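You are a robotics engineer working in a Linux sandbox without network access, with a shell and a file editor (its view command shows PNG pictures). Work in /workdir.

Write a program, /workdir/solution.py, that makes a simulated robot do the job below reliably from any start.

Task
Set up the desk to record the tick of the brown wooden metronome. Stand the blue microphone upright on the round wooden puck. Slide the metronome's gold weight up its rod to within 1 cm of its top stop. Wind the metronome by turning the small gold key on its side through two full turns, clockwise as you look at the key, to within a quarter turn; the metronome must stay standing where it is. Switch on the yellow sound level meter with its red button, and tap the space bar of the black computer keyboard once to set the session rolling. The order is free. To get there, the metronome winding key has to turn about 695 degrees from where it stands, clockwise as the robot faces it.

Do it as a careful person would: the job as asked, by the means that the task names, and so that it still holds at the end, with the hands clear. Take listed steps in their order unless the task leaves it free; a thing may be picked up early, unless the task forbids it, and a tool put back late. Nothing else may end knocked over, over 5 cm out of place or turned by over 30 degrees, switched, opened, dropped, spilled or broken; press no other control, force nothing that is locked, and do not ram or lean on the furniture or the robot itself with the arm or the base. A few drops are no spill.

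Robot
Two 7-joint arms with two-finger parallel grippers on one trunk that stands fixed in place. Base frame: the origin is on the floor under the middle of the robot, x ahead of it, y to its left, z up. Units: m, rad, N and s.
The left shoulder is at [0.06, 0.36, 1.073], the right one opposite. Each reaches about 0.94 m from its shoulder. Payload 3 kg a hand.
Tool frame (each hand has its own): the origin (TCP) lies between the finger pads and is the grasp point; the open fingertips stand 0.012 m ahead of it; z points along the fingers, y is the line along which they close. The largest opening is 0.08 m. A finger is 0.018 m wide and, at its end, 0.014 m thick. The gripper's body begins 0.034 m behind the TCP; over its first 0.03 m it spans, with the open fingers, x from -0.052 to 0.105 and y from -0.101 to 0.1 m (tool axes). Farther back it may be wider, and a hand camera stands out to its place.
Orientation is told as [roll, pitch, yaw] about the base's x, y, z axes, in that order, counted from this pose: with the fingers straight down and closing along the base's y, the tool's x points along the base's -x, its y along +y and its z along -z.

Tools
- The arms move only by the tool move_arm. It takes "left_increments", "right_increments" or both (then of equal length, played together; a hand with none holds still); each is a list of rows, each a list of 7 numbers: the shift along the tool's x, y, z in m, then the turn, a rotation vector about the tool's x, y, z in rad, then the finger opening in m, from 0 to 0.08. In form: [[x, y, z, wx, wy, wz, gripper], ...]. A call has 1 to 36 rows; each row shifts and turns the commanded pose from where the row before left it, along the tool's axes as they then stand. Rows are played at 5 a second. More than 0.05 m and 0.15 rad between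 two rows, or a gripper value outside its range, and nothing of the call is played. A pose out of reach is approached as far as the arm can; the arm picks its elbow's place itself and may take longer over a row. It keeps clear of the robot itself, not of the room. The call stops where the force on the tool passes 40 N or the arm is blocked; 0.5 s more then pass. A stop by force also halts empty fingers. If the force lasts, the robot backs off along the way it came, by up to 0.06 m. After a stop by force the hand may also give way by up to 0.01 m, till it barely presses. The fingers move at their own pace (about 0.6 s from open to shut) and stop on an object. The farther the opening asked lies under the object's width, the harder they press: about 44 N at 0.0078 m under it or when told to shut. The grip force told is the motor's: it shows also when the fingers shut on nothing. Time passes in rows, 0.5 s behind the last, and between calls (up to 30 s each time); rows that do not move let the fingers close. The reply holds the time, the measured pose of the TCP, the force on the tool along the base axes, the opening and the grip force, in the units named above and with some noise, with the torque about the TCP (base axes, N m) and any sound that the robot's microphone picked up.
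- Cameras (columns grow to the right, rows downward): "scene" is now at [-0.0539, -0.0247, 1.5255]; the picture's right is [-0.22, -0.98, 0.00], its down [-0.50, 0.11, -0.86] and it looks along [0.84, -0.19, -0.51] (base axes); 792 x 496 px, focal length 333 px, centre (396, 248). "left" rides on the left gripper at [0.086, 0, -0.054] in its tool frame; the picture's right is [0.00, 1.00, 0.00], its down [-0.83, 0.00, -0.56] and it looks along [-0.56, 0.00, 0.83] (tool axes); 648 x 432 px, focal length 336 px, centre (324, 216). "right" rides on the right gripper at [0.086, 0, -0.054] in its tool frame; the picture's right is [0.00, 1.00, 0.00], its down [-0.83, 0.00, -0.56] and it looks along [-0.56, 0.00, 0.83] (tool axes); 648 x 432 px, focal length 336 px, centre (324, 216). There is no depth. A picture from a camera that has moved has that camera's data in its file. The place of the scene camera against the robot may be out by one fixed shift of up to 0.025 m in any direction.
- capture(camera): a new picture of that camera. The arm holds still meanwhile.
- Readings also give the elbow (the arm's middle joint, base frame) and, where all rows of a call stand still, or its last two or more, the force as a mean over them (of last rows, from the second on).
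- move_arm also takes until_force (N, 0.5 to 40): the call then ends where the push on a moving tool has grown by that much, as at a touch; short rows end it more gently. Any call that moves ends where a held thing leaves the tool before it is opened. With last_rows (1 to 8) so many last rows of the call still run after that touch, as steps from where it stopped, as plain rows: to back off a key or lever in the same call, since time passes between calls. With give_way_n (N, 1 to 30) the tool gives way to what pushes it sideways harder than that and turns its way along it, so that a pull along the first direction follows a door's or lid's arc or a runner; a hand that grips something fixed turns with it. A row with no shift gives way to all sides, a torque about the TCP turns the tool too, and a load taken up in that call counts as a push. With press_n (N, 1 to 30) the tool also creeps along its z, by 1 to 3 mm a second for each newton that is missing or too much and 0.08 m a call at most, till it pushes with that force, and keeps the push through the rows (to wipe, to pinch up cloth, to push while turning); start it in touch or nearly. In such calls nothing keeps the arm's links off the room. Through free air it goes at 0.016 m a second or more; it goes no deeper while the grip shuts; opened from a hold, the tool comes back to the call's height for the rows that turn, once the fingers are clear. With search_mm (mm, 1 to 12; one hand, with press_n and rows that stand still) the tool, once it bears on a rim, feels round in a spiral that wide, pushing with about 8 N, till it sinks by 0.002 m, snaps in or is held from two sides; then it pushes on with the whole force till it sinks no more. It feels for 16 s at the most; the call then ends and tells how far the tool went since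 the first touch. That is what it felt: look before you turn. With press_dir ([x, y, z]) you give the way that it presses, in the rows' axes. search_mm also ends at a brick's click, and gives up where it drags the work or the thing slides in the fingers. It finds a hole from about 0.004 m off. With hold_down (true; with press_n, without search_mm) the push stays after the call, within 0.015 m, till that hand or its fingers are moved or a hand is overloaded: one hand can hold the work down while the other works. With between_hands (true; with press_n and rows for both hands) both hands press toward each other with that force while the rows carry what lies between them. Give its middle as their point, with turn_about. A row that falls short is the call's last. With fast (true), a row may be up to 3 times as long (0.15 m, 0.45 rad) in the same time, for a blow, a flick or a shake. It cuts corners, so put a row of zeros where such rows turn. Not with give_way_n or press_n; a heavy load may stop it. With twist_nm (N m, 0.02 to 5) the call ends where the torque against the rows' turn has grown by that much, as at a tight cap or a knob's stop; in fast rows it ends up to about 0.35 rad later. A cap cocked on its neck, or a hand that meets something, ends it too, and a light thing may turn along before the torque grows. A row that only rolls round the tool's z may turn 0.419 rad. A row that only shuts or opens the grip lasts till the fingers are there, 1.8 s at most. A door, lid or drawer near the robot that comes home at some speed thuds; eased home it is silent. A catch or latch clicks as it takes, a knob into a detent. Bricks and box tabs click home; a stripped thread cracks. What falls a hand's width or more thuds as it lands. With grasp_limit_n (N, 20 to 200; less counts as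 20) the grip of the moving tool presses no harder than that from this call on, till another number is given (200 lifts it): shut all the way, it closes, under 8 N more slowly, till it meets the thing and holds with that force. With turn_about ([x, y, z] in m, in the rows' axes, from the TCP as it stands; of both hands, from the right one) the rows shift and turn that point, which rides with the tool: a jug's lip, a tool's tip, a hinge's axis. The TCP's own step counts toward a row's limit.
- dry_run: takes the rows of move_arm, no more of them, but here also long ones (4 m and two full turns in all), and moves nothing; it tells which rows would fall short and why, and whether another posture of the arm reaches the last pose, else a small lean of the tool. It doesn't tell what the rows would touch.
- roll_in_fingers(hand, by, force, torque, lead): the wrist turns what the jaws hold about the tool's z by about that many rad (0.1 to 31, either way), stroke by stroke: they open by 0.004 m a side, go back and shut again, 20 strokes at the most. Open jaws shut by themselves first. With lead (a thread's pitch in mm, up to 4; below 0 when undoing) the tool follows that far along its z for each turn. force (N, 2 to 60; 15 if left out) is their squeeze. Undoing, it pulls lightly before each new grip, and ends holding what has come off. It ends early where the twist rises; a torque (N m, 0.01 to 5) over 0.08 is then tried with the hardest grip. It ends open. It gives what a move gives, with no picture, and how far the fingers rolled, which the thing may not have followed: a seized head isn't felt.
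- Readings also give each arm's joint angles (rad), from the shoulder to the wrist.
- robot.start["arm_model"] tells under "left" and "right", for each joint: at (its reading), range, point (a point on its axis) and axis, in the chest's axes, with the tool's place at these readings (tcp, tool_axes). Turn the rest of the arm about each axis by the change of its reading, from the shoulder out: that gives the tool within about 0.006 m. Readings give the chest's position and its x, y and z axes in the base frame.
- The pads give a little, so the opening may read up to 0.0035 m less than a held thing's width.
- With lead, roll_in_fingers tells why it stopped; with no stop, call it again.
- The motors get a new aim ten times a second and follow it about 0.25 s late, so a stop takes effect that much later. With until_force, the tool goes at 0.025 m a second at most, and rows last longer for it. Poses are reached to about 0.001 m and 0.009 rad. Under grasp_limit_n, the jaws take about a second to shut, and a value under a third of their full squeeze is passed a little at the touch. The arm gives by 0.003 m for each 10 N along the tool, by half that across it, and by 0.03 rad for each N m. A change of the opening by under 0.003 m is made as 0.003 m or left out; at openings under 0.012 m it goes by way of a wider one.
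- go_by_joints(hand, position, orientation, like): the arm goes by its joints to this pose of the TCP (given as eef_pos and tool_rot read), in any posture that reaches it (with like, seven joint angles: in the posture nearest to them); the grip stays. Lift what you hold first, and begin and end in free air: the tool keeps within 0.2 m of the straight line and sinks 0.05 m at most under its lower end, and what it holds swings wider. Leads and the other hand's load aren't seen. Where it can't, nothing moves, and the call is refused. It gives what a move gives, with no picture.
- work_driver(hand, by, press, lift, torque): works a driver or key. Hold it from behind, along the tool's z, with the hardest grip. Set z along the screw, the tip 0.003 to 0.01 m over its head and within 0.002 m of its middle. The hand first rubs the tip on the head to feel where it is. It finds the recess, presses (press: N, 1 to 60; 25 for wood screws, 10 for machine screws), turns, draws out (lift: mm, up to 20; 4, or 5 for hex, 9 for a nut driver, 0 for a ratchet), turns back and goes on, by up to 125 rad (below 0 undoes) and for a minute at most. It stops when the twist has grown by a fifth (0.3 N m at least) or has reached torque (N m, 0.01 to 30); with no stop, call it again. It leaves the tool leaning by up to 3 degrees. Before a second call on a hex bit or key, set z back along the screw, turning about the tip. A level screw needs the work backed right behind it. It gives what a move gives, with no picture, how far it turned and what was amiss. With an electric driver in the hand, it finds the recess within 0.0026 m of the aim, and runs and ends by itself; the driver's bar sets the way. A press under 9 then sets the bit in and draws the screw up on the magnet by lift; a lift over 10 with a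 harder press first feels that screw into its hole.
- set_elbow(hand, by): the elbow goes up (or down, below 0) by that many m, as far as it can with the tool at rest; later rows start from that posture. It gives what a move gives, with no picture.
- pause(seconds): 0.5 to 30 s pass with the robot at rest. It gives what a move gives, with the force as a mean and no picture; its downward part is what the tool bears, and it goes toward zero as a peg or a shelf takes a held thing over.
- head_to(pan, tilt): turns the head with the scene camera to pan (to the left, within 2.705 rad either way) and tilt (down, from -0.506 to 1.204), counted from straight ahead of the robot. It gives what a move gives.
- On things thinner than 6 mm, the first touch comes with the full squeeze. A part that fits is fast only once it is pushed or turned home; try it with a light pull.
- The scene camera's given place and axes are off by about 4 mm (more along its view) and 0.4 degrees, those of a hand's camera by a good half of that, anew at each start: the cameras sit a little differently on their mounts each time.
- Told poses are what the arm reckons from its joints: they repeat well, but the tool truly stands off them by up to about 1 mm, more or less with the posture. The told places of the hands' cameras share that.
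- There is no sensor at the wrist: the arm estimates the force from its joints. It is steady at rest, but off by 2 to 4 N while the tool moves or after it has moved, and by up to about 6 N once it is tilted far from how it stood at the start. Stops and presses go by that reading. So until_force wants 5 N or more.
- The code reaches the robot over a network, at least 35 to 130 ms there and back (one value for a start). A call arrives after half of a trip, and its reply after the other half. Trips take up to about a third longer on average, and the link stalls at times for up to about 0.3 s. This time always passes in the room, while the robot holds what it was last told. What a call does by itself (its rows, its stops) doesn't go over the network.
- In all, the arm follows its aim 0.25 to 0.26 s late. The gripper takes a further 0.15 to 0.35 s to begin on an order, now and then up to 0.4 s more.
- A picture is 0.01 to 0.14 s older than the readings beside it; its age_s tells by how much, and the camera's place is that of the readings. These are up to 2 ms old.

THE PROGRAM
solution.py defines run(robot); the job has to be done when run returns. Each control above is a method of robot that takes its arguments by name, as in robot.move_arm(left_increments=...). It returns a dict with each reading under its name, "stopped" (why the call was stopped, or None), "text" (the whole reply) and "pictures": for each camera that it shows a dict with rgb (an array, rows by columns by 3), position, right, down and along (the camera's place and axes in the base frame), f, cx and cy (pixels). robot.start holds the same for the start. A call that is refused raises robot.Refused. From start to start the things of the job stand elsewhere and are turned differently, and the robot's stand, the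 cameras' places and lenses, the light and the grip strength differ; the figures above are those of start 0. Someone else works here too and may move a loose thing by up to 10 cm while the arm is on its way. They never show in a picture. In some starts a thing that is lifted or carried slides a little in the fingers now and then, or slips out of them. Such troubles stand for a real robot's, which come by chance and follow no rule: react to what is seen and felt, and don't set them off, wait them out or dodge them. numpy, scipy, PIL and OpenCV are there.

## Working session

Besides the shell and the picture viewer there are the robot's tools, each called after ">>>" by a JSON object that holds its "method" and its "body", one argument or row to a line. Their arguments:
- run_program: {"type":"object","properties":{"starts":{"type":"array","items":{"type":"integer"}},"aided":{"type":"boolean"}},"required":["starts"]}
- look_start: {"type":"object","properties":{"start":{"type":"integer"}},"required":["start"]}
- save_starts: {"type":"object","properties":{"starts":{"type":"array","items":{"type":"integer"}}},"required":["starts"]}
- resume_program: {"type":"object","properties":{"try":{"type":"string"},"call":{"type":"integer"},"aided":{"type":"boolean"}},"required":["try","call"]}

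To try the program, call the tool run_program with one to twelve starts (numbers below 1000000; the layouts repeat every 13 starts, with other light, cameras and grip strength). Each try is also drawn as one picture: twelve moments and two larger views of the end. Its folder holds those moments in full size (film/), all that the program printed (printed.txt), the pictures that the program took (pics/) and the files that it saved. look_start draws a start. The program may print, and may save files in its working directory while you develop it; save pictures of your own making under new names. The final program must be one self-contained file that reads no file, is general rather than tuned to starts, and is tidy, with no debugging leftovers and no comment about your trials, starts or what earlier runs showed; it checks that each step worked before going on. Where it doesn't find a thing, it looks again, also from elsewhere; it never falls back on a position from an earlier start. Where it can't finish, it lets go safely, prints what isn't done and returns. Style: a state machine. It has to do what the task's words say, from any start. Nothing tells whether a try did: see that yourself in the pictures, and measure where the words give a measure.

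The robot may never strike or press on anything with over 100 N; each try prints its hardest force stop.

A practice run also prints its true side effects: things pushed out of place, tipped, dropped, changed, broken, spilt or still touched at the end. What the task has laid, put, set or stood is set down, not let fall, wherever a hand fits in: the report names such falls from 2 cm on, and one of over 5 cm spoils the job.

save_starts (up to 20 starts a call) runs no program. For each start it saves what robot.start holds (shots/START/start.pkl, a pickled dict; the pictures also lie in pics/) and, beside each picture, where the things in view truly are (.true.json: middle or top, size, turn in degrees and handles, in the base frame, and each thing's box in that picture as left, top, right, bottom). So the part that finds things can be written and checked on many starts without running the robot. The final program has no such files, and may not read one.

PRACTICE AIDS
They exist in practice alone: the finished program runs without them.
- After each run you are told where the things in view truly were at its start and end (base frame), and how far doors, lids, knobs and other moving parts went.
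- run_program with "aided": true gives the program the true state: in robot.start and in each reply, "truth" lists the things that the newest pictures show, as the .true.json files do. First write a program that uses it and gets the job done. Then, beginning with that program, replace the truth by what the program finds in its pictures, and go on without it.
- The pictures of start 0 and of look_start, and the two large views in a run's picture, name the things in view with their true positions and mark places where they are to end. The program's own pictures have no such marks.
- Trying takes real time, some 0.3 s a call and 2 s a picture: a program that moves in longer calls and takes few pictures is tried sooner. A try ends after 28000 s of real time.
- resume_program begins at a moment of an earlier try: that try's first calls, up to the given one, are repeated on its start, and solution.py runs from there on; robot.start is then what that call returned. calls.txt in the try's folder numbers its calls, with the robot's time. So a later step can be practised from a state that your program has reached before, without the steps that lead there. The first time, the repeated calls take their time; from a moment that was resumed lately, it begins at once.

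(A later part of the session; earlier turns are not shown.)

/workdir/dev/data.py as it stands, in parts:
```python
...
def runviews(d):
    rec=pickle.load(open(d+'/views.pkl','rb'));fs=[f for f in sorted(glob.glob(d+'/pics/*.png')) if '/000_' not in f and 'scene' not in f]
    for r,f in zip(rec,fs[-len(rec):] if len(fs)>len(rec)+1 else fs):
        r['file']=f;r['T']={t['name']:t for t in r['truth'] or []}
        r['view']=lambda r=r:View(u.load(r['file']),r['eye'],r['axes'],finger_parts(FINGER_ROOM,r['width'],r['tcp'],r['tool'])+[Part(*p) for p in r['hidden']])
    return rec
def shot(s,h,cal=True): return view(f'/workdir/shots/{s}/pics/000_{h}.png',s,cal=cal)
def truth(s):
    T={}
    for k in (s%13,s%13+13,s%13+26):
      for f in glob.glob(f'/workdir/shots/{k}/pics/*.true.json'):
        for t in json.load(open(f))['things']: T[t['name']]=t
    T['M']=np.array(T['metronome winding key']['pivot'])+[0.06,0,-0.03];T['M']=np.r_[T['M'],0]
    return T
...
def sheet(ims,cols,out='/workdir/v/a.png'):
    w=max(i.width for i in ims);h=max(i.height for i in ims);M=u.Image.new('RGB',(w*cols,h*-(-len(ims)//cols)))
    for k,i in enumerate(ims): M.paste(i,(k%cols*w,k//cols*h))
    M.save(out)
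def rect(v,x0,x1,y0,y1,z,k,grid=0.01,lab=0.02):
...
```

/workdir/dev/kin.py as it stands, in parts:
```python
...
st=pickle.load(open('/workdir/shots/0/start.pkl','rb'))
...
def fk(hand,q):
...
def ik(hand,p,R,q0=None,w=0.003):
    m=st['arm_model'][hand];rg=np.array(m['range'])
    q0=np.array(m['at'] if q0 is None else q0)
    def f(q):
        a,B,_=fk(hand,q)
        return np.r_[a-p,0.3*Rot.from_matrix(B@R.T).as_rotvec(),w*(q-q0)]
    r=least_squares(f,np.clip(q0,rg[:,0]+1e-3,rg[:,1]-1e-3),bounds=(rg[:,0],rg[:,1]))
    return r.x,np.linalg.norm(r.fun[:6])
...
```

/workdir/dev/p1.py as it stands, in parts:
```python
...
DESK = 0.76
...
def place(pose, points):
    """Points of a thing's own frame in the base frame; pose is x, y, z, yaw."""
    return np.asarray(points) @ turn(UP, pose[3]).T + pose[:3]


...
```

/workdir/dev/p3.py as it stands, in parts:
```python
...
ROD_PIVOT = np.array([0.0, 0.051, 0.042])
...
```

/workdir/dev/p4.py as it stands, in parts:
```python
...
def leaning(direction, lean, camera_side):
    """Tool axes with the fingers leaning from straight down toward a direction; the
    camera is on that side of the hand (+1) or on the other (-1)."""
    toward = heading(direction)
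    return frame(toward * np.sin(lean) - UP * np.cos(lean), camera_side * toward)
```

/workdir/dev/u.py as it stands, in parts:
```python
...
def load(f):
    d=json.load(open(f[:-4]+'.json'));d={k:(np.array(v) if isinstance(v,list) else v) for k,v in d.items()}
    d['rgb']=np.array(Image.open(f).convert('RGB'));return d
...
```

```bash
cd /workdir/dev; python3 ev.py find_microphone '00[89]*'; python3 ev.py find_puck '00[89]*'; python3 ev.py find_held_microphone '00[89]*';python3 ev.py confirm_microphone '00[89]*'; cat > t16.py <<'E'
from data import *
ims=[]
for r in runviews('/workdir/runs/009_start1'):
    if r['side']=='left' and 'space' not in r['state']:
        im=u.Image.open(r['file']).resize((324,216));u.ImageDraw.Draw(im).text((2,2),r['file'][-12:-4]+' '+r['state']+' '+','.join(f[0][5:] for f in r['finds']),fill=(255,0,255));ims.append(im)
sheet(ims,5)
E
python3 t16.py
```

```text
008_start0 /118_left approach_mic [ 0.7 -0.9  0.5  0.   0.   0. ] {'covered': 0.89, 'share': 0.85} 0.2
008_start0 /120_left aim_at_micro [ 0.6 -0.5  0.5  0.   0.   0. ] {'covered': 0.95, 'share': 0.79} 0.2
008_start0 /122_left aim_at_micro [ 0.1 -0.3  0.5  0.   0.   0. ] {'covered': 0.94, 'share': 0.64} 0.3
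008_start0 /125_left grasp_microp [-0.8 -0.5  0.5  0.   0.   0. ] {'covered': 0.94, 'share': 0.55} 0.2
009_start1 /132_left approach_mic None {} 0.1
009_start1 /134_left aim_at_micro None {} 0.1
009_start1 /136_left aim_at_micro [-3.1 -1.1  0.5  0.   0.   0. ] {'covered': 0.98, 'share': 0.63} 0.4
009_start1 /139_left grasp_microp [-3.4 -0.8  0.5  0.   0.   0. ] {'covered': 0.97, 'share': 0.54} 0.2
009_start1 /150_left approach_mic None {} 0.1
009_start1 /152_left aim_at_micro [ 0.1 -0.9  0.5  0.   0.   0. ] {'covered': 0.92, 'share': 0.62} 0.2
009_start1 /154_left aim_at_micro [ 0.5 -1.9  0.5  0.   0.   0. ] {'covered': 0.98, 'share': 0.57} 0.4
009_start1 /156_left grasp_microp [-3.6 -0.7  0.5  0.   0.   0. ] {'covered': 0.97, 'share': 0.52} 0.2
009_start15 /125_left approach_mic [-0.9  0.7  0.5  0.   0.   0. ] {'covered': 0.92, 'share': 0.83} 0.4
009_start15 /128_left aim_at_micro [-0.3  0.7  0.5  0.   0.   0. ] {'covered': 0.93, 'share': 0.76} 0.5
009_start15 /130_left aim_at_micro [-0.6  0.6  0.5  0.   0.   0. ] {'covered': 0.95, 'share': 0.6} 0.4
009_start15 /132_left grasp_microp [-4.2 -0.   0.5  0.   0.   0. ] {'covered': 0.94, 'share': 0.62} 0.3
009_start24 /117_left approach_mic [0.2 0.7 0.5 0.  0.  0. ] {'covered': 0.92, 'share': 0.91} 0.3
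009_start24 /119_left aim_at_micro [0.1 0.2 0.5 0.  0.  0. ] {'covered': 0.94, 'share': 0.68} 0.4
009_start24 /121_left aim_at_micro [ 0.1 -0.2  0.5  0.   0.   0. ] {'covered': 0.98, 'share': 0.66} 0.2
009_start24 /124_left grasp_microp [-3.7  0.3  0.5  0.   0.   0. ] {'covered': 0.96, 'share': 0.58} 0.2
009_start32 /118_left approach_mic [1.1 0.1 0.5 0.  0.  0. ] {'covered': 0.95, 'share': 0.91} 0.3
009_start32 /120_left aim_at_micro [ 0.6 -0.2  0.5  0.   0.   0. ] {'covered': 0.94, 'share': 0.75} 0.1
009_start32 /122_left aim_at_micro [ 0.1 -0.3  0.5  0.   0.   0. ] {'covered': 0.95, 'share': 0.78} 0.1
009_start32 /125_left grasp_microp [-0.1 -0.3  0.5  0.   0.   0. ] {'covered': 0.94, 'share': 0.6} 0.3
009_start7 /117_left approach_mic [-0.5 -0.1  0.5  0.   0.   0. ] {'covered': 0.93, 'share': 0.81} 0.3
009_start7 /119_left aim_at_micro [-0.4  0.4  0.5  0.   0.   0. ] {'covered': 0.94, 'share': 0.75} 0.3
009_start7 /121_left aim_at_micro [-0.8  0.5  0.5  0.   0.   0. ] {'covered': 0.95, 'share': 0.77} 0.2
009_start7 /124_left grasp_microp [-1.1  0.2  0.5  0.   0.   0. ] {'covered': 0.95, 'share': 0.54} 0.2
009_start8 /118_left approach_mic [ 1.3 -1.1  0.5  0.   0.   0. ] {'covered': 0.95, 'share': 0.89} 0.2
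009_start8 /120_left aim_at_micro [ 0.9 -0.2  0.5  0.   0.   0. ] {'covered': 0.93, 'share': 0.81} 0.3
009_start8 /122_left aim_at_micro [-0.2  0.2  0.5  0.   0.   0. ] {'covered': 0.95, 'share': 0.7} 0.4
009_start8 /125_left grasp_microp [-0.8  0.1  0.5  0.   0.   0. ] {'covered': 0.87, 'share': 0.5} 0.3
008_start0 /116_left approach_mic [ 0.7 -0.3  0. ] {'score': 0.96, 'share': 1.0} 0.0
008_start0 /134_left centre_micro [1.  0.3 0. ] {'score': 0.91, 'share': 0.85} 0.0
008_start0 /137_left centre_micro None {'score': 0.45, 'share': 0.3} 0.0
008_start0 /145_left set_micropho [ 0.1 -0.4  0. ] {'score': 0.8, 'share': 0.88} 0.0
009_start1 /130_left approach_mic [-1.4 -1.1  0. ] {'score': 0.97, 'share': 1.0} 0.0
009_start1 /148_left approach_mic [-2.6 -0.8  0. ] {'score': 0.96, 'share': 1.0} 0.0
009_start1 /163_left centre_micro [-0.1 -0.3  0. ] {'score': 0.55, 'share': 0.98} 0.0
009_start1 /166_left centre_micro None {'score': 0.21, 'share': 1.0} 0.0
009_start1 /174_left set_micropho [-2.6 -0.7  0. ] {'score': 0.76, 'share': 0.88} 0.0
009_start15 /123_left approach_mic [-1.2  1.8  0. ] {'score': 0.97, 'share': 1.0} 0.0
009_start15 /141_left centre_micro [1.  1.2 0. ] {'score': 0.86, 'share': 0.82} 0.0
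009_start15 /144_left centre_micro [-0.3  0.6  0. ] {'score': 0.35, 'share': 0.85} 0.0
009_start15 /152_left set_micropho [-1.5  1.7  0. ] {'score': 0.82, 'share': 0.89} 0.0
009_start24 /115_left approach_mic [-0.1  1.8  0. ] {'score': 0.94, 'share': 1.0} 0.0
009_start24 /130_left centre_micro [0.1 0.8 0. ] {'score': 0.71, 'share': 0.87} 0.0
009_start24 /134_left centre_micro [-0.1  0.6  0. ] {'score': 0.27, 'share': 0.88} 0.0
009_start24 /142_left set_micropho [-0.4  1.8  0. ] {'score': 0.8, 'share': 0.88} 0.0
009_start32 /116_left approach_mic [1.2 0.4 0. ] {'score': 0.95, 'share': 1.0} 0.0
009_start32 /131_left centre_micro [1.5 0.9 0. ] {'score': 0.8, 'share': 0.78} 0.0
009_start32 /134_left centre_micro [ 1.5 -0.2  0. ] {'score': 0.55, 'share': 0.5} 0.0
009_start32 /143_left set_micropho [1.8 0.1 0. ] {'score': 0.68, 'share': 0.9} 0.0
009_start7 /115_left approach_mic [-0.9  1.5  0. ] {'score': 0.8, 'share': 1.0} 0.0
009_start7 /130_left centre_micro [0.7 1.6 0. ] {'score': 0.76, 'share': 0.6} 0.0
009_start7 /134_left centre_micro [ 0.8 -0.2  0. ] {'score': 0.61, 'share': 0.5} 0.0
009_start7 /142_left set_micropho [-0.7  1.2  0. ] {'score': 0.63, 'share': 0.9} 0.0
009_start8 /116_left approach_mic [ 0.7 -0.9  0. ] {'score': 0.97, 'share': 1.0} 0.0
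009_start8 /134_left centre_micro [0.5 0.5 0. ] {'score': 0.89, 'share': 0.85} 0.0
009_start8 /137_left centre_micro [ 0.7 -0.7  0. ] {'score': 0.48, 'share': 0.53} 0.0
009_start8 /145_left set_micropho [-0.  -1.1  0. ] {'score': 0.79, 'share': 0.9} 0.0
008_start0 /128_left grasp_microp [ -2.3  -0.2   1.9 -18.    1.2  -0.2] {'share': 0.9, 'values': [-0.0, -0.0, -0.02]} 0.1
008_start0 /130_left carry_microp [-2.4 -0.2  2.4 -7.6 -0.5 -0. ] {'share': 0.91, 'values': [-0.0, -0.0, -0.0]} 0.1
008_start0 /132_left carry_microp [-1.7  0.4  2.1  7.2 -0.2 -0. ] {'share': 0.69, 'values': [0.0, 0.0, -0.0]} 0.1
008_start0 /136_left centre_micro [-1.6  0.7  2.2 -0.7  2.4 -0. ] {'share': 0.86, 'values': [0.0, 0.0, 0.0]} 0.1
009_start1 /160_left grasp_microp [-2.9 -1.2  1.  39.5 -4.1 -0.8] {'share': 0.54, 'values': [-0.0, -0.0, 0.04]} 0.1
009_start1 /162_left carry_microp [-3.1  0.3  1.1  2.6  3.4 -0. ] {'share': 0.53, 'values': [-0.0, -0.0, 0.01]} 0.1
009_start1 /165_left centre_micro [-2.9 -0.   1.2 -7.3  5.6 -0. ] {'share': 0.51, 'values': [-0.0, 0.0, -0.01]} 0.1
009_start15 /135_left grasp_microp [ -3.4  -0.1   3.3 -24.2  -0.   -0.3] {'share': 0.8, 'values': [-0.0, -0.0, -0.03]} 0.1
009_start15 /138_left carry_microp [-3.6  0.1  2.9 -6.9 -1.8 -0. ] {'share': 0.77, 'values': [-0.0, -0.0, -0.0]} 0.1
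009_start15 /140_left carry_microp [ -2.7   0.6  -0.2 -13.2   4.8  -0.1] {'share': 0.7, 'values': [0.0, 0.0, -0.02]} 0.1
009_start15 /143_left centre_micro [-2.1  1.2  0.2 -1.2  0.4 -0. ] {'share': 0.7, 'values': [-0.0, -0.0, -0.0]} 0.1
009_start24 /127_left grasp_microp [-2.9  0.5 -1.5 -5.9  0.1 -0. ] {'share': 0.77, 'values': [0.0, -0.0, -0.01]} 0.1
009_start24 /129_left carry_microp [ -1.4   0.7  -2.1 -17.4   2.4  -0.2] {'share': 0.41, 'values': [0.0, 0.0, -0.01]} 0.1
009_start24 /133_left centre_micro [-1.7  0.9 -1.4 -7.8  9.7 -0.1] {'share': 0.61, 'values': [-0.0, -0.0, -0.01]} 0.1
009_start32 /128_left grasp_microp [ -1.9   0.7   1.9 -15.1   5.1  -0.1] {'share': 0.69, 'values': [-0.0, -0.0, -0.01]} 0.1
009_start32 /130_left carry_microp [-1.4  1.1  2.1  0.7  0.8 -0. ] {'share': 0.71, 'values': [-0.0, -0.0, -0.0]} 0.1
009_start32 /133_left centre_micro [-1.3  1.   2.4 -0.7 -2.9 -0. ] {'share': 0.89, 'values': [0.0, 0.0, -0.0]} 0.1
009_start7 /127_left grasp_microp [ -3.4   0.3   3.5 -15.6  -0.5  -0.1] {'share': 0.86, 'values': [-0.0, -0.0, -0.02]} 0.1
009_start7 /129_left carry_microp [-0.   0.9 -1.  16.8 -1.  -0.1] {'share': 0.74, 'values': [0.0, 0.0, 0.02]} 0.1
009_start7 /133_left centre_micro [ -1.2   1.1   1.  -10.9   4.3  -0.1] {'share': 0.81, 'values': [-0.0, -0.0, -0.01]} 0.1
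009_start8 /128_left grasp_microp [ -2.8   0.5   3.  -16.1   1.8  -0.1] {'share': 0.8, 'values': [-0.0, -0.0, -0.02]} 0.1
009_start8 /130_left carry_microp [-2.6 -0.2  2.3 -5.8  0.  -0. ] {'share': 0.74, 'values': [0.0, 0.0, 0.0]} 0.1
009_start8 /133_left carry_microp [ 0.4  0.2 -0.4 20.7 -5.3 -0.2] {'share': 0.67, 'values': [0.0, 0.0, 0.01]} 0.1
009_start8 /136_left centre_micro [ -1.3   0.8   1.8 -14.2   9.8  -0.1] {'share': 0.84, 'values': [-0.0, -0.0, -0.01]} 0.1
008_start0 /146_left set_micropho [ 1.  -0.6  0.5  0.   0.   0. ] {'share': 0.85} 0.0
009_start1 /175_left set_micropho [-2.9 -1.  -0.5  0.   0.   0. ] {'share': 0.93} 0.0
009_start15 /153_left set_micropho [-0.1  1.   0.5  0.   0.   0. ] {'share': 0.79} 0.0
009_start24 /143_left set_micropho [0.6 1.2 0.5 0.  0.  0. ] {'share': 0.78} 0.0
009_start32 /144_left set_micropho [ 1.3 -0.4  0.5  0.   0.   0. ] {'share': 0.85} 0.0
009_start7 /143_left set_micropho [-0.2  1.1  0.5  0.   0.   0. ] {'share': 0.84} 0.0
009_start8 /146_left set_micropho [ 0.6 -1.1  0.5  0.   0.   0. ] {'share': 0.83} 0.0
```

View /workdir/v/a.png

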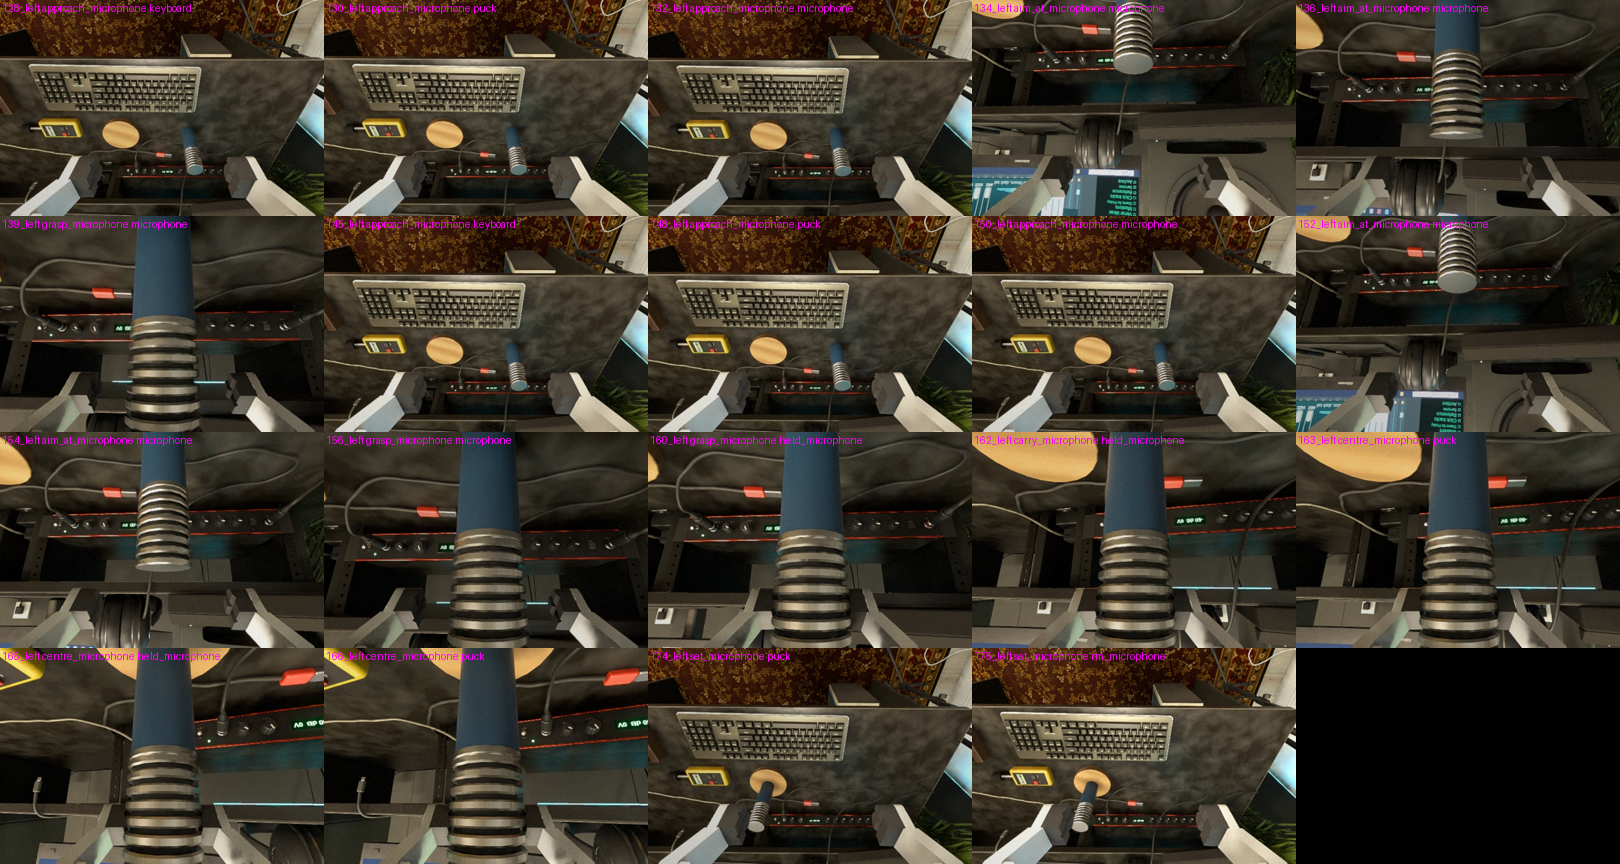

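```bash
cd /workdir/dev; cat > t17.py <<'E'
from data import *
ims=[]
for s in (0,1,2,3,4,5,6,7,8,9,11,12):
    v=shot(s,'left');T=truth(s)
    ims.append(rect(v,0.5,1.08,-0.1,0.72,DESK,0.5,grid=0.05,lab=0.1))
sheet(ims,4)
T=truth(0)
for k,t in T.items():
    if k!='M' and t['centre'][1]>-0.1 and t['centre'][2]>0.7 and t['centre'][0]<1.2: print(k,t['centre'],t.get('size'))
E
python3 t17.py; grep -A14 -m1 "STATE grasp_microphone" ../runs/008_start0/log.txt | cut -c1-170
```

```text
ribbon microphone [0.775, 0.314, 0.835] [0.042, 0.042, 0.151]
record rest puck [0.82, 0.03, 0.77] [0.12, 0.12, 0.02]
space bar [0.638, 0.13, 0.784] None
alt key [0.639, 0.201, 0.784] None
v key [0.657, 0.151, 0.784] None
c key [0.657, 0.17, 0.784] None
b key [0.656, 0.133, 0.784] None
x key [0.657, 0.189, 0.784] None
n key [0.656, 0.114, 0.784] None
system key [0.639, 0.224, 0.784] None
z key [0.657, 0.207, 0.784] None
m key [0.656, 0.095, 0.784] None
shift key [0.658, 0.238, 0.784] None
control key [0.639, 0.247, 0.784] None
caps key [0.677, 0.242, 0.784] None
a key [0.676, 0.216, 0.784] None
d key [0.676, 0.179, 0.784] None
f key [0.675, 0.16, 0.784] None
r key [0.694, 0.165, 0.784] None
e key [0.694, 0.183, 0.784] None
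s key [0.676, 0.198, 0.784] None
g key [0.675, 0.142, 0.784] None
t key [0.694, 0.146, 0.784] None
STATE grasp_microphone wound 703.1
 t 192.9 left [0.7745, 0.3138, 0.8902] [-0.005, -0.316, -0.059] F [1.8, 0.8, 0.5] w 0.0799 q [0.1, 0.6, -0.03, 1.79, 0.05, 0.43, -0.03]  []
  LOOK 24 left 0.98 [('microphone', [0.775, 0.314, 0.835], 0), (' rest puck', [0.82, 0.03, 0.77], 0), ('space bar', [0.638, 0.13, 0.784], -0.0)]
   FIND find_microphone Microphone(foot=array([0.7742, 0.3135, 0.76  ]), axis=array([0., 0., 1.])) {'covered': 0.944, 'share': 0.549} 0.2
   ERR find_microphone [-0.8 -0.5  0.5  0.   0.   0. ] 
 t 195.3 left [0.7744, 0.3138, 0.8902] [0.002, -0.318, -0.068] F [1.2, 0.7, -0.5] w 0.042 q [0.1, 0.6, -0.04, 1.79, 0.04, 0.43, -0.03]  []
 t 196.9 left [0.7745, 0.3137, 0.9247] [0.002, -0.318, -0.068] F [0.0, 0.7, -3.8] w 0.042 q [0.1, 0.54, -0.04, 1.79, 0.04, 0.49, -0.03]  []
  LOOK 25 left 0.98 [('microphone', [0.775, 0.314, 0.87], 0), (' rest puck', [0.82, 0.03, 0.77], 0), ('space bar', [0.638, 0.13, 0.784], -0.0)]
   FIND find_held_microphone Microphone(foot=array([0.7741, 0.3137, 0.7964]), axis=array([-0.018 ,  0.0012,  0.9998])) {'share': 0.903, 'values': [-0.002, -0.003, -0.018]
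   ERR find_held_microphone [ -2.3  -0.2   1.9 -18.    1.2  -0.2] 
STATE carry_microphone wound 703.1
 t 198.8 left [0.8043, 0.3076, 0.9229] [0.003, -0.305, -0.068] F [0.0, 1.5, -2.4] w 0.042 q [0.11, 0.63, -0.04, 1.64, 0.03, 0.56, -0.02]  []
  LOOK 26 left 0.98 [('microphone', [0.804, 0.308, 0.868], 1), (' rest puck', [0.82, 0.03, 0.77], 0), ('space bar', [0.638, 0.13, 0.784], -0.0)]
   FIND find_held_microphone Microphone(foot=array([0.8022, 0.3079, 0.7949]), axis=array([-0.0076, -0.0005,  1.    ])) {'share': 0.911, 'values': [-0.0, -0.0, -0.003]} 0.
   ERR find_held_microphone [-2.4 -0.2  2.4 -7.6 -0.5 -0. ] 
```

View /workdir/v/a.png

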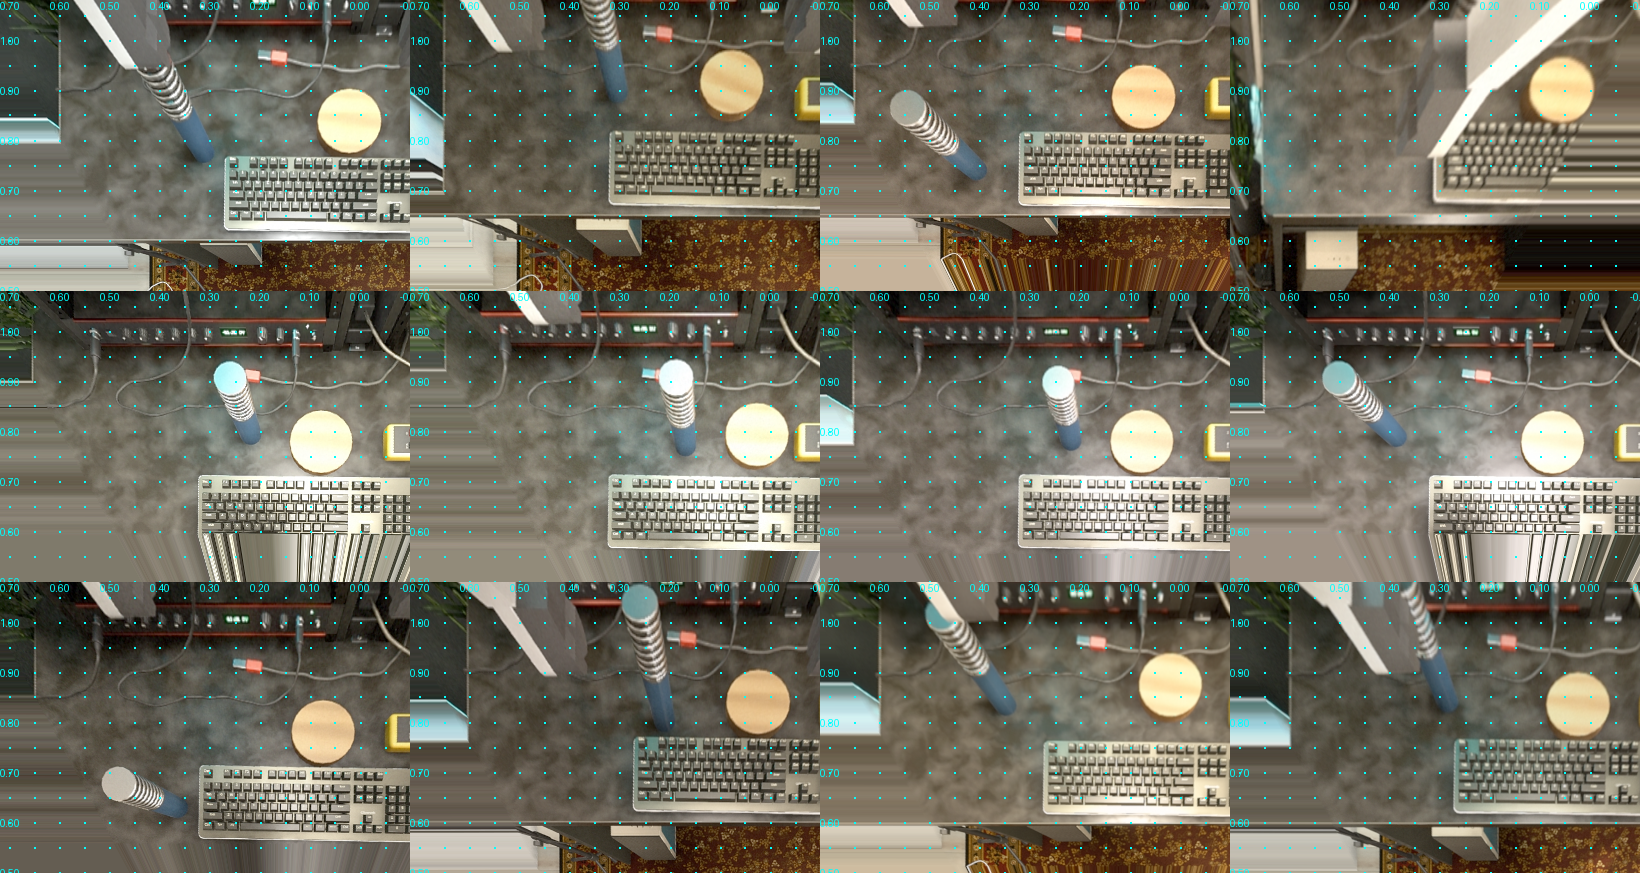

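```bash
cd /workdir/dev; cat > k2.py <<'E'
from data import *
import kin
def chk(h,p,R,q0=None):
    q,e=kin.ik(h,np.array(p),R,q0);_,_,P=kin.fk(h,q);return q,f'e={e*1e3:.1f} q={q.round(2)}'
print(np.array(kin.st['arm_model']['right']['range']).round(2).tolist())
M=np.array([0.752,-0.278,0.76,0])
for pitch in (14,18,22,26,30):
    ax=leaning(-np.pi/2,np.radians(90-pitch),1);q=None
    for back,h in ((0,.059),(0.035,.059),(0,.131),(0.035,.131)):
        p=place(M,ROD_PIVOT+[0,0.008,h+.005])-back*ax[:,2];q,s=chk('right',p,ax,q);print(pitch,back,h,s)
for yaw in (15,25,35):
    ax=leaning(np.radians(-90+yaw),np.radians(76),1)
    p=place(M,ROD_PIVOT+[0,0,.115])-0.09*ax[:,2];print('look',yaw,chk('right',p,ax)[1])
E
python3 k2.py; grep -A8 -m1 "STATE approach_weight" ../runs/009_start1/log.txt | cut -c1-220
```

```text
[[-2.86, 2.86], [-1.73, 1.73], [-2.86, 2.86], [0.1, 3.04], [-2.86, 2.86], [-0.58, 3.12], [-3.65, 2.08]]
14 0 0.059 e=0.5 q=[ 0.63  1.31 -0.34  0.81 -0.81  1.75 -0.99]
14 0.035 0.059 e=2.7 q=[ 0.67  1.51 -0.53  0.46 -0.62  1.87 -1.12]
14 0 0.131 e=0.1 q=[ 0.75  1.19 -0.54  0.94 -0.68  1.71 -1.08]
14 0.035 0.131 e=0.1 q=[ 0.73  1.3  -0.54  0.7  -0.65  1.83 -1.15]
18 0 0.059 e=0.4 q=[ 0.61  1.25 -0.29  0.88 -0.8   1.71 -0.97]
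18 0.035 0.059 e=0.2 q=[ 0.62  1.38 -0.3   0.61 -0.78  1.83 -1.05]
18 0 0.131 e=0.1 q=[ 0.64  1.1  -0.31  0.97 -0.82  1.73 -1.02]
18 0.035 0.131 e=0.1 q=[ 0.65  1.2  -0.32  0.76 -0.8   1.83 -1.08]
22 0 0.059 e=0.4 q=[ 0.59  1.19 -0.26  0.94 -0.79  1.66 -0.95]
22 0.035 0.059 e=0.1 q=[ 0.61  1.28 -0.26  0.74 -0.77  1.76 -1.01]
22 0 0.131 e=0.0 q=[ 0.61  1.06 -0.27  1.01 -0.8   1.69 -1.01]
22 0.035 0.131 e=0.0 q=[ 0.63  1.14 -0.27  0.83 -0.79  1.79 -1.06]
26 0 0.059 e=0.3 q=[ 0.57  1.14 -0.22  0.99 -0.77  1.61 -0.94]
26 0.035 0.059 e=0.0 q=[ 0.59  1.2  -0.22  0.84 -0.75  1.71 -0.98]
26 0 0.131 e=0.0 q=[ 0.58  1.01 -0.23  1.04 -0.79  1.66 -1.  ]
26 0.035 0.131 e=0.0 q=[ 0.61  1.08 -0.23  0.89 -0.77  1.75 -1.04]
30 0 0.059 e=0.3 q=[ 0.54  1.09 -0.19  1.05 -0.75  1.56 -0.93]
30 0.035 0.059 e=0.0 q=[ 0.57  1.14 -0.18  0.92 -0.74  1.65 -0.96]
30 0 0.131 e=0.0 q=[ 0.56  0.97 -0.2   1.08 -0.76  1.62 -0.99]
30 0.035 0.131 e=0.0 q=[ 0.58  1.02 -0.19  0.95 -0.75  1.71 -1.03]
look 15 e=0.2 q=[ 0.74  0.97 -0.22  1.21 -1.02  1.62 -0.95]
look 25 e=0.1 q=[ 0.71  0.8  -0.15  1.5  -1.19  1.46 -0.86]
look 35 e=0.1 q=[ 0.67  0.66 -0.1   1.73 -1.38  1.33 -0.78]
STATE approach_weight wound 0.0
 t 33.8 right [0.5797, -0.1695, 1.1502] [-0.002, -0.005, 0.0] F [-2.5, 0.6, -0.4] w 0.0797 q [0.01, -0.03, 0.34, 1.9, 0.01, 1.27, 0.35]  []
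  LOOK 3 right 0.85 [('ome weight', [0.75, -0.23, 0.902], 0.04), ('inding key', [0.679, -0.28, 0.79], 25.0), ('wer button', [0.882, -0.09, 0.791], -0.0)]
   FIND find_metronome [ 0.7471 -0.2794  0.76   -0.0848] {'covered': 0.833, 'share': 0.539, 'key': 0.395} 0.2
   ERR find_metronome [ -2.9   0.6   0.  -84.8] 
 t 37.4 right [0.6823, -0.1025, 1.0905] [0.003, 0.784, 1.494] F [-0.3, 0.5, 2.0] w 0.0345 q [0.41, 0.81, 0.35, 0.9, -0.84, 2.0, -0.91]  []
 t 39.6 right [0.7126, -0.1134, 1.0202] [-0.002, 0.999, 1.487] F [-0.2, 0.5, -3.9] w 0.0345 q [0.6, 1.21, 0.03, 0.42, -0.88, 2.1, -1.1]  ['right hand out of reach, approached as far as the arm can: row 3 (row 3: the arm 
 t 40.3 right [0.7131, -0.1141, 1.0192] [-0.002, 1.005, 1.489] F [-1.5, -0.5, -0.9] w 0.0345 q [0.6, 1.2, 0.02, 0.44, -0.87, 2.09, -1.09]  ['right hand out of reach, approached as far as the arm can: row 1 (row 1: the ar
   !! Setback('the right hand does not reach [ 0.76  -0.129  0.921]')
```

```bash
cd /workdir/dev; for s in 0 1 2 3 4 5 6 7 8 9 10 11 12; do python3 - <<E
import json,glob
for f in glob.glob('/workdir/shots/$s/pics/*.true.json'):
    T={t['name']:t for t in json.load(open(f))['things']}
    if 'metronome weight' in T and 'metronome winding key' in T: print($s,T['metronome weight']['now'],T['metronome winding key']['now'],end=' | ');break
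E
done; echo; grep -h -A4 "STATE tap_space" ../runs/00[89]*/log.txt | cut -c1-330 | grep -v STATE | head -8;  grep -h -A3 "STATE press_button" ../runs/009_start1/log.txt | cut -c1-330; grep -h -B3 -A1 "Refused" ../runs/009*/log.txt | cut -c1-300; grep -h -B1 -A4 "left the tool" ../runs/009*/log.txt | cut -c1-300
```

```text
0 0.04 25.0 | 1 0.04 25.0 | 2 0.04 25.0 | 3 0.04 25.0 | 4 0.04 25.0 | 5 0.04 25.0 | 6 0.04 25.0 | 7 0.04 25.0 | 8 0.04 25.0 | 9 0.04 25.0 | 10 0.04 25.0 | 11 0.04 25.0 | 12 0.04 25.0 | 
 t 233.1 left [0.6321, 0.1292, 0.8134] [-0.005, 0.003, -0.023] F [0.2, 0.7, -0.8] w 0.0 q [0.31, 0.59, 0.07, 1.95, -0.06, 0.6, 0.4]  []
 t 236.9 left [0.6319, 0.1297, 0.8216] [-0.005, 0.004, -0.021] F [0.4, 0.7, -1.6] w 0.0 q [0.31, 0.57, 0.07, 1.96, -0.06, 0.62, 0.4]  ['a touch in row 11; it went on from row 13', 'heard: click']
 t 239.1 left [0.6519, 0.1293, 0.9327] [-0.005, 0.004, -0.023] F [1.2, 1.4, -0.7] w 0.0 q [0.29, 0.42, 0.09, 1.87, -0.04, 0.86, 0.37]  []
--
 t 263.4 left [0.6806, 0.1795, 0.8137] [0.0, 0.005, -0.023] F [-1.1, 0.7, 1.6] w 0.0 q [0.19, 0.66, 0.1, 1.82, -0.09, 0.67, 0.32]  []
 t 267.2 left [0.6814, 0.1799, 0.8225] [0.0, 0.005, -0.023] F [-1.8, 0.1, -1.5] w 0.0 q [0.19, 0.64, 0.1, 1.83, -0.09, 0.68, 0.32]  ['a touch in row 12; it went on from row 13', 'heard: click']
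 t 269.4 left [0.7003, 0.1797, 0.9326] [0.001, 0.005, -0.023] F [-2.4, -0.8, -0.4] w 0.0 q [0.18, 0.5, 0.11, 1.73, -0.07, 0.92, 0.29]  []
--
STATE press_button wound 0.0
 t 18.2 right [0.8845, -0.0908, 0.8233] [0.0, 0.522, 3.142] F [0.4, 1.1, 1.2] w 0.0 q [0.27, 1.23, 0.11, 0.91, -0.47, 0.55, -2.52]  []
 t 22.2 right [0.8843, -0.0901, 0.8293] [0.0, 0.522, 3.142] F [-2.1, 0.5, 1.1] w 0.0 q [0.26, 1.22, 0.11, 0.91, -0.47, 0.55, -2.52]  ['a touch in row 13; it went on from row 14', 'heard: click']
 t 23.6 right [0.8646, -0.0906, 0.8996] [0.0, 0.522, -3.138] F [0.4, 0.1, -0.6] w 0.0797 q [0.25, 0.98, 0.13, 1.16, -0.49, 0.55, -2.49]  []
   FIND find_metronome [ 0.7481 -0.2791  0.76   -0.077 ] {'covered': 0.831, 'share': 0.581, 'key': 0.376} 0.2
   ERR find_metronome [ -1.9   0.9   0.  -77. ] 
 t 77.8 right [0.42, -0.3302, 0.981] [0.0, 0.0, -0.002] F [-0.2, 1.2, 0.2] w 0.0125 q [0.25, -0.45, -0.18, 2.78, -0.11, 0.81, 0.16]  []
   !! Refused('it found no way there; nothing moved')
STATE clear_hands wound 0.0
 t 208.3 left [0.8926, 0.306, 0.8899] [0.0, -0.691, -0.059] F [-0.5, 0.8, -1.1] w 0.0416 q [0.05, 0.92, 0.01, 1.42, -0.05, 0.11, 0.04]  []
 t 210.2 left [0.8928, 0.3052, 0.9309] [0.0, -0.702, -0.07] F [0.7, 0.9, 1.2] w 0.0 q [0.04, 0.84, 0.02, 1.45, -0.05, 0.15, 0.03] stopped in row 5 (left hand): the held thing left the tool; the commanded pose is now the measured one ['stopped in row 5 (left hand): the held thing left the tool; the c
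   !! Setback('the left hand was stopped: stopped in row 5 (left hand): the held thing left the tool; the commanded pose is now the measured one')
STATE clear_hands wound 704.1
 t 211.5 left [0.8673, 0.3093, 0.9356] [0.0, -0.698, -0.07] F [1.9, 0.2, 0.6] w 0.0 q [0.04, 0.75, 0.03, 1.59, -0.05, 0.1, 0.03]  []
 t 214.8 left [0.5497, 0.3204, 1.1305] [0.0, -0.003, -0.002] F [-0.6, -0.5, -0.5] w 0.0796 q [0.04, -0.21, 0.04, 2.15, 0.01, 1.2, 0.07]  []
STATE approach_microphone wound 704.1
```

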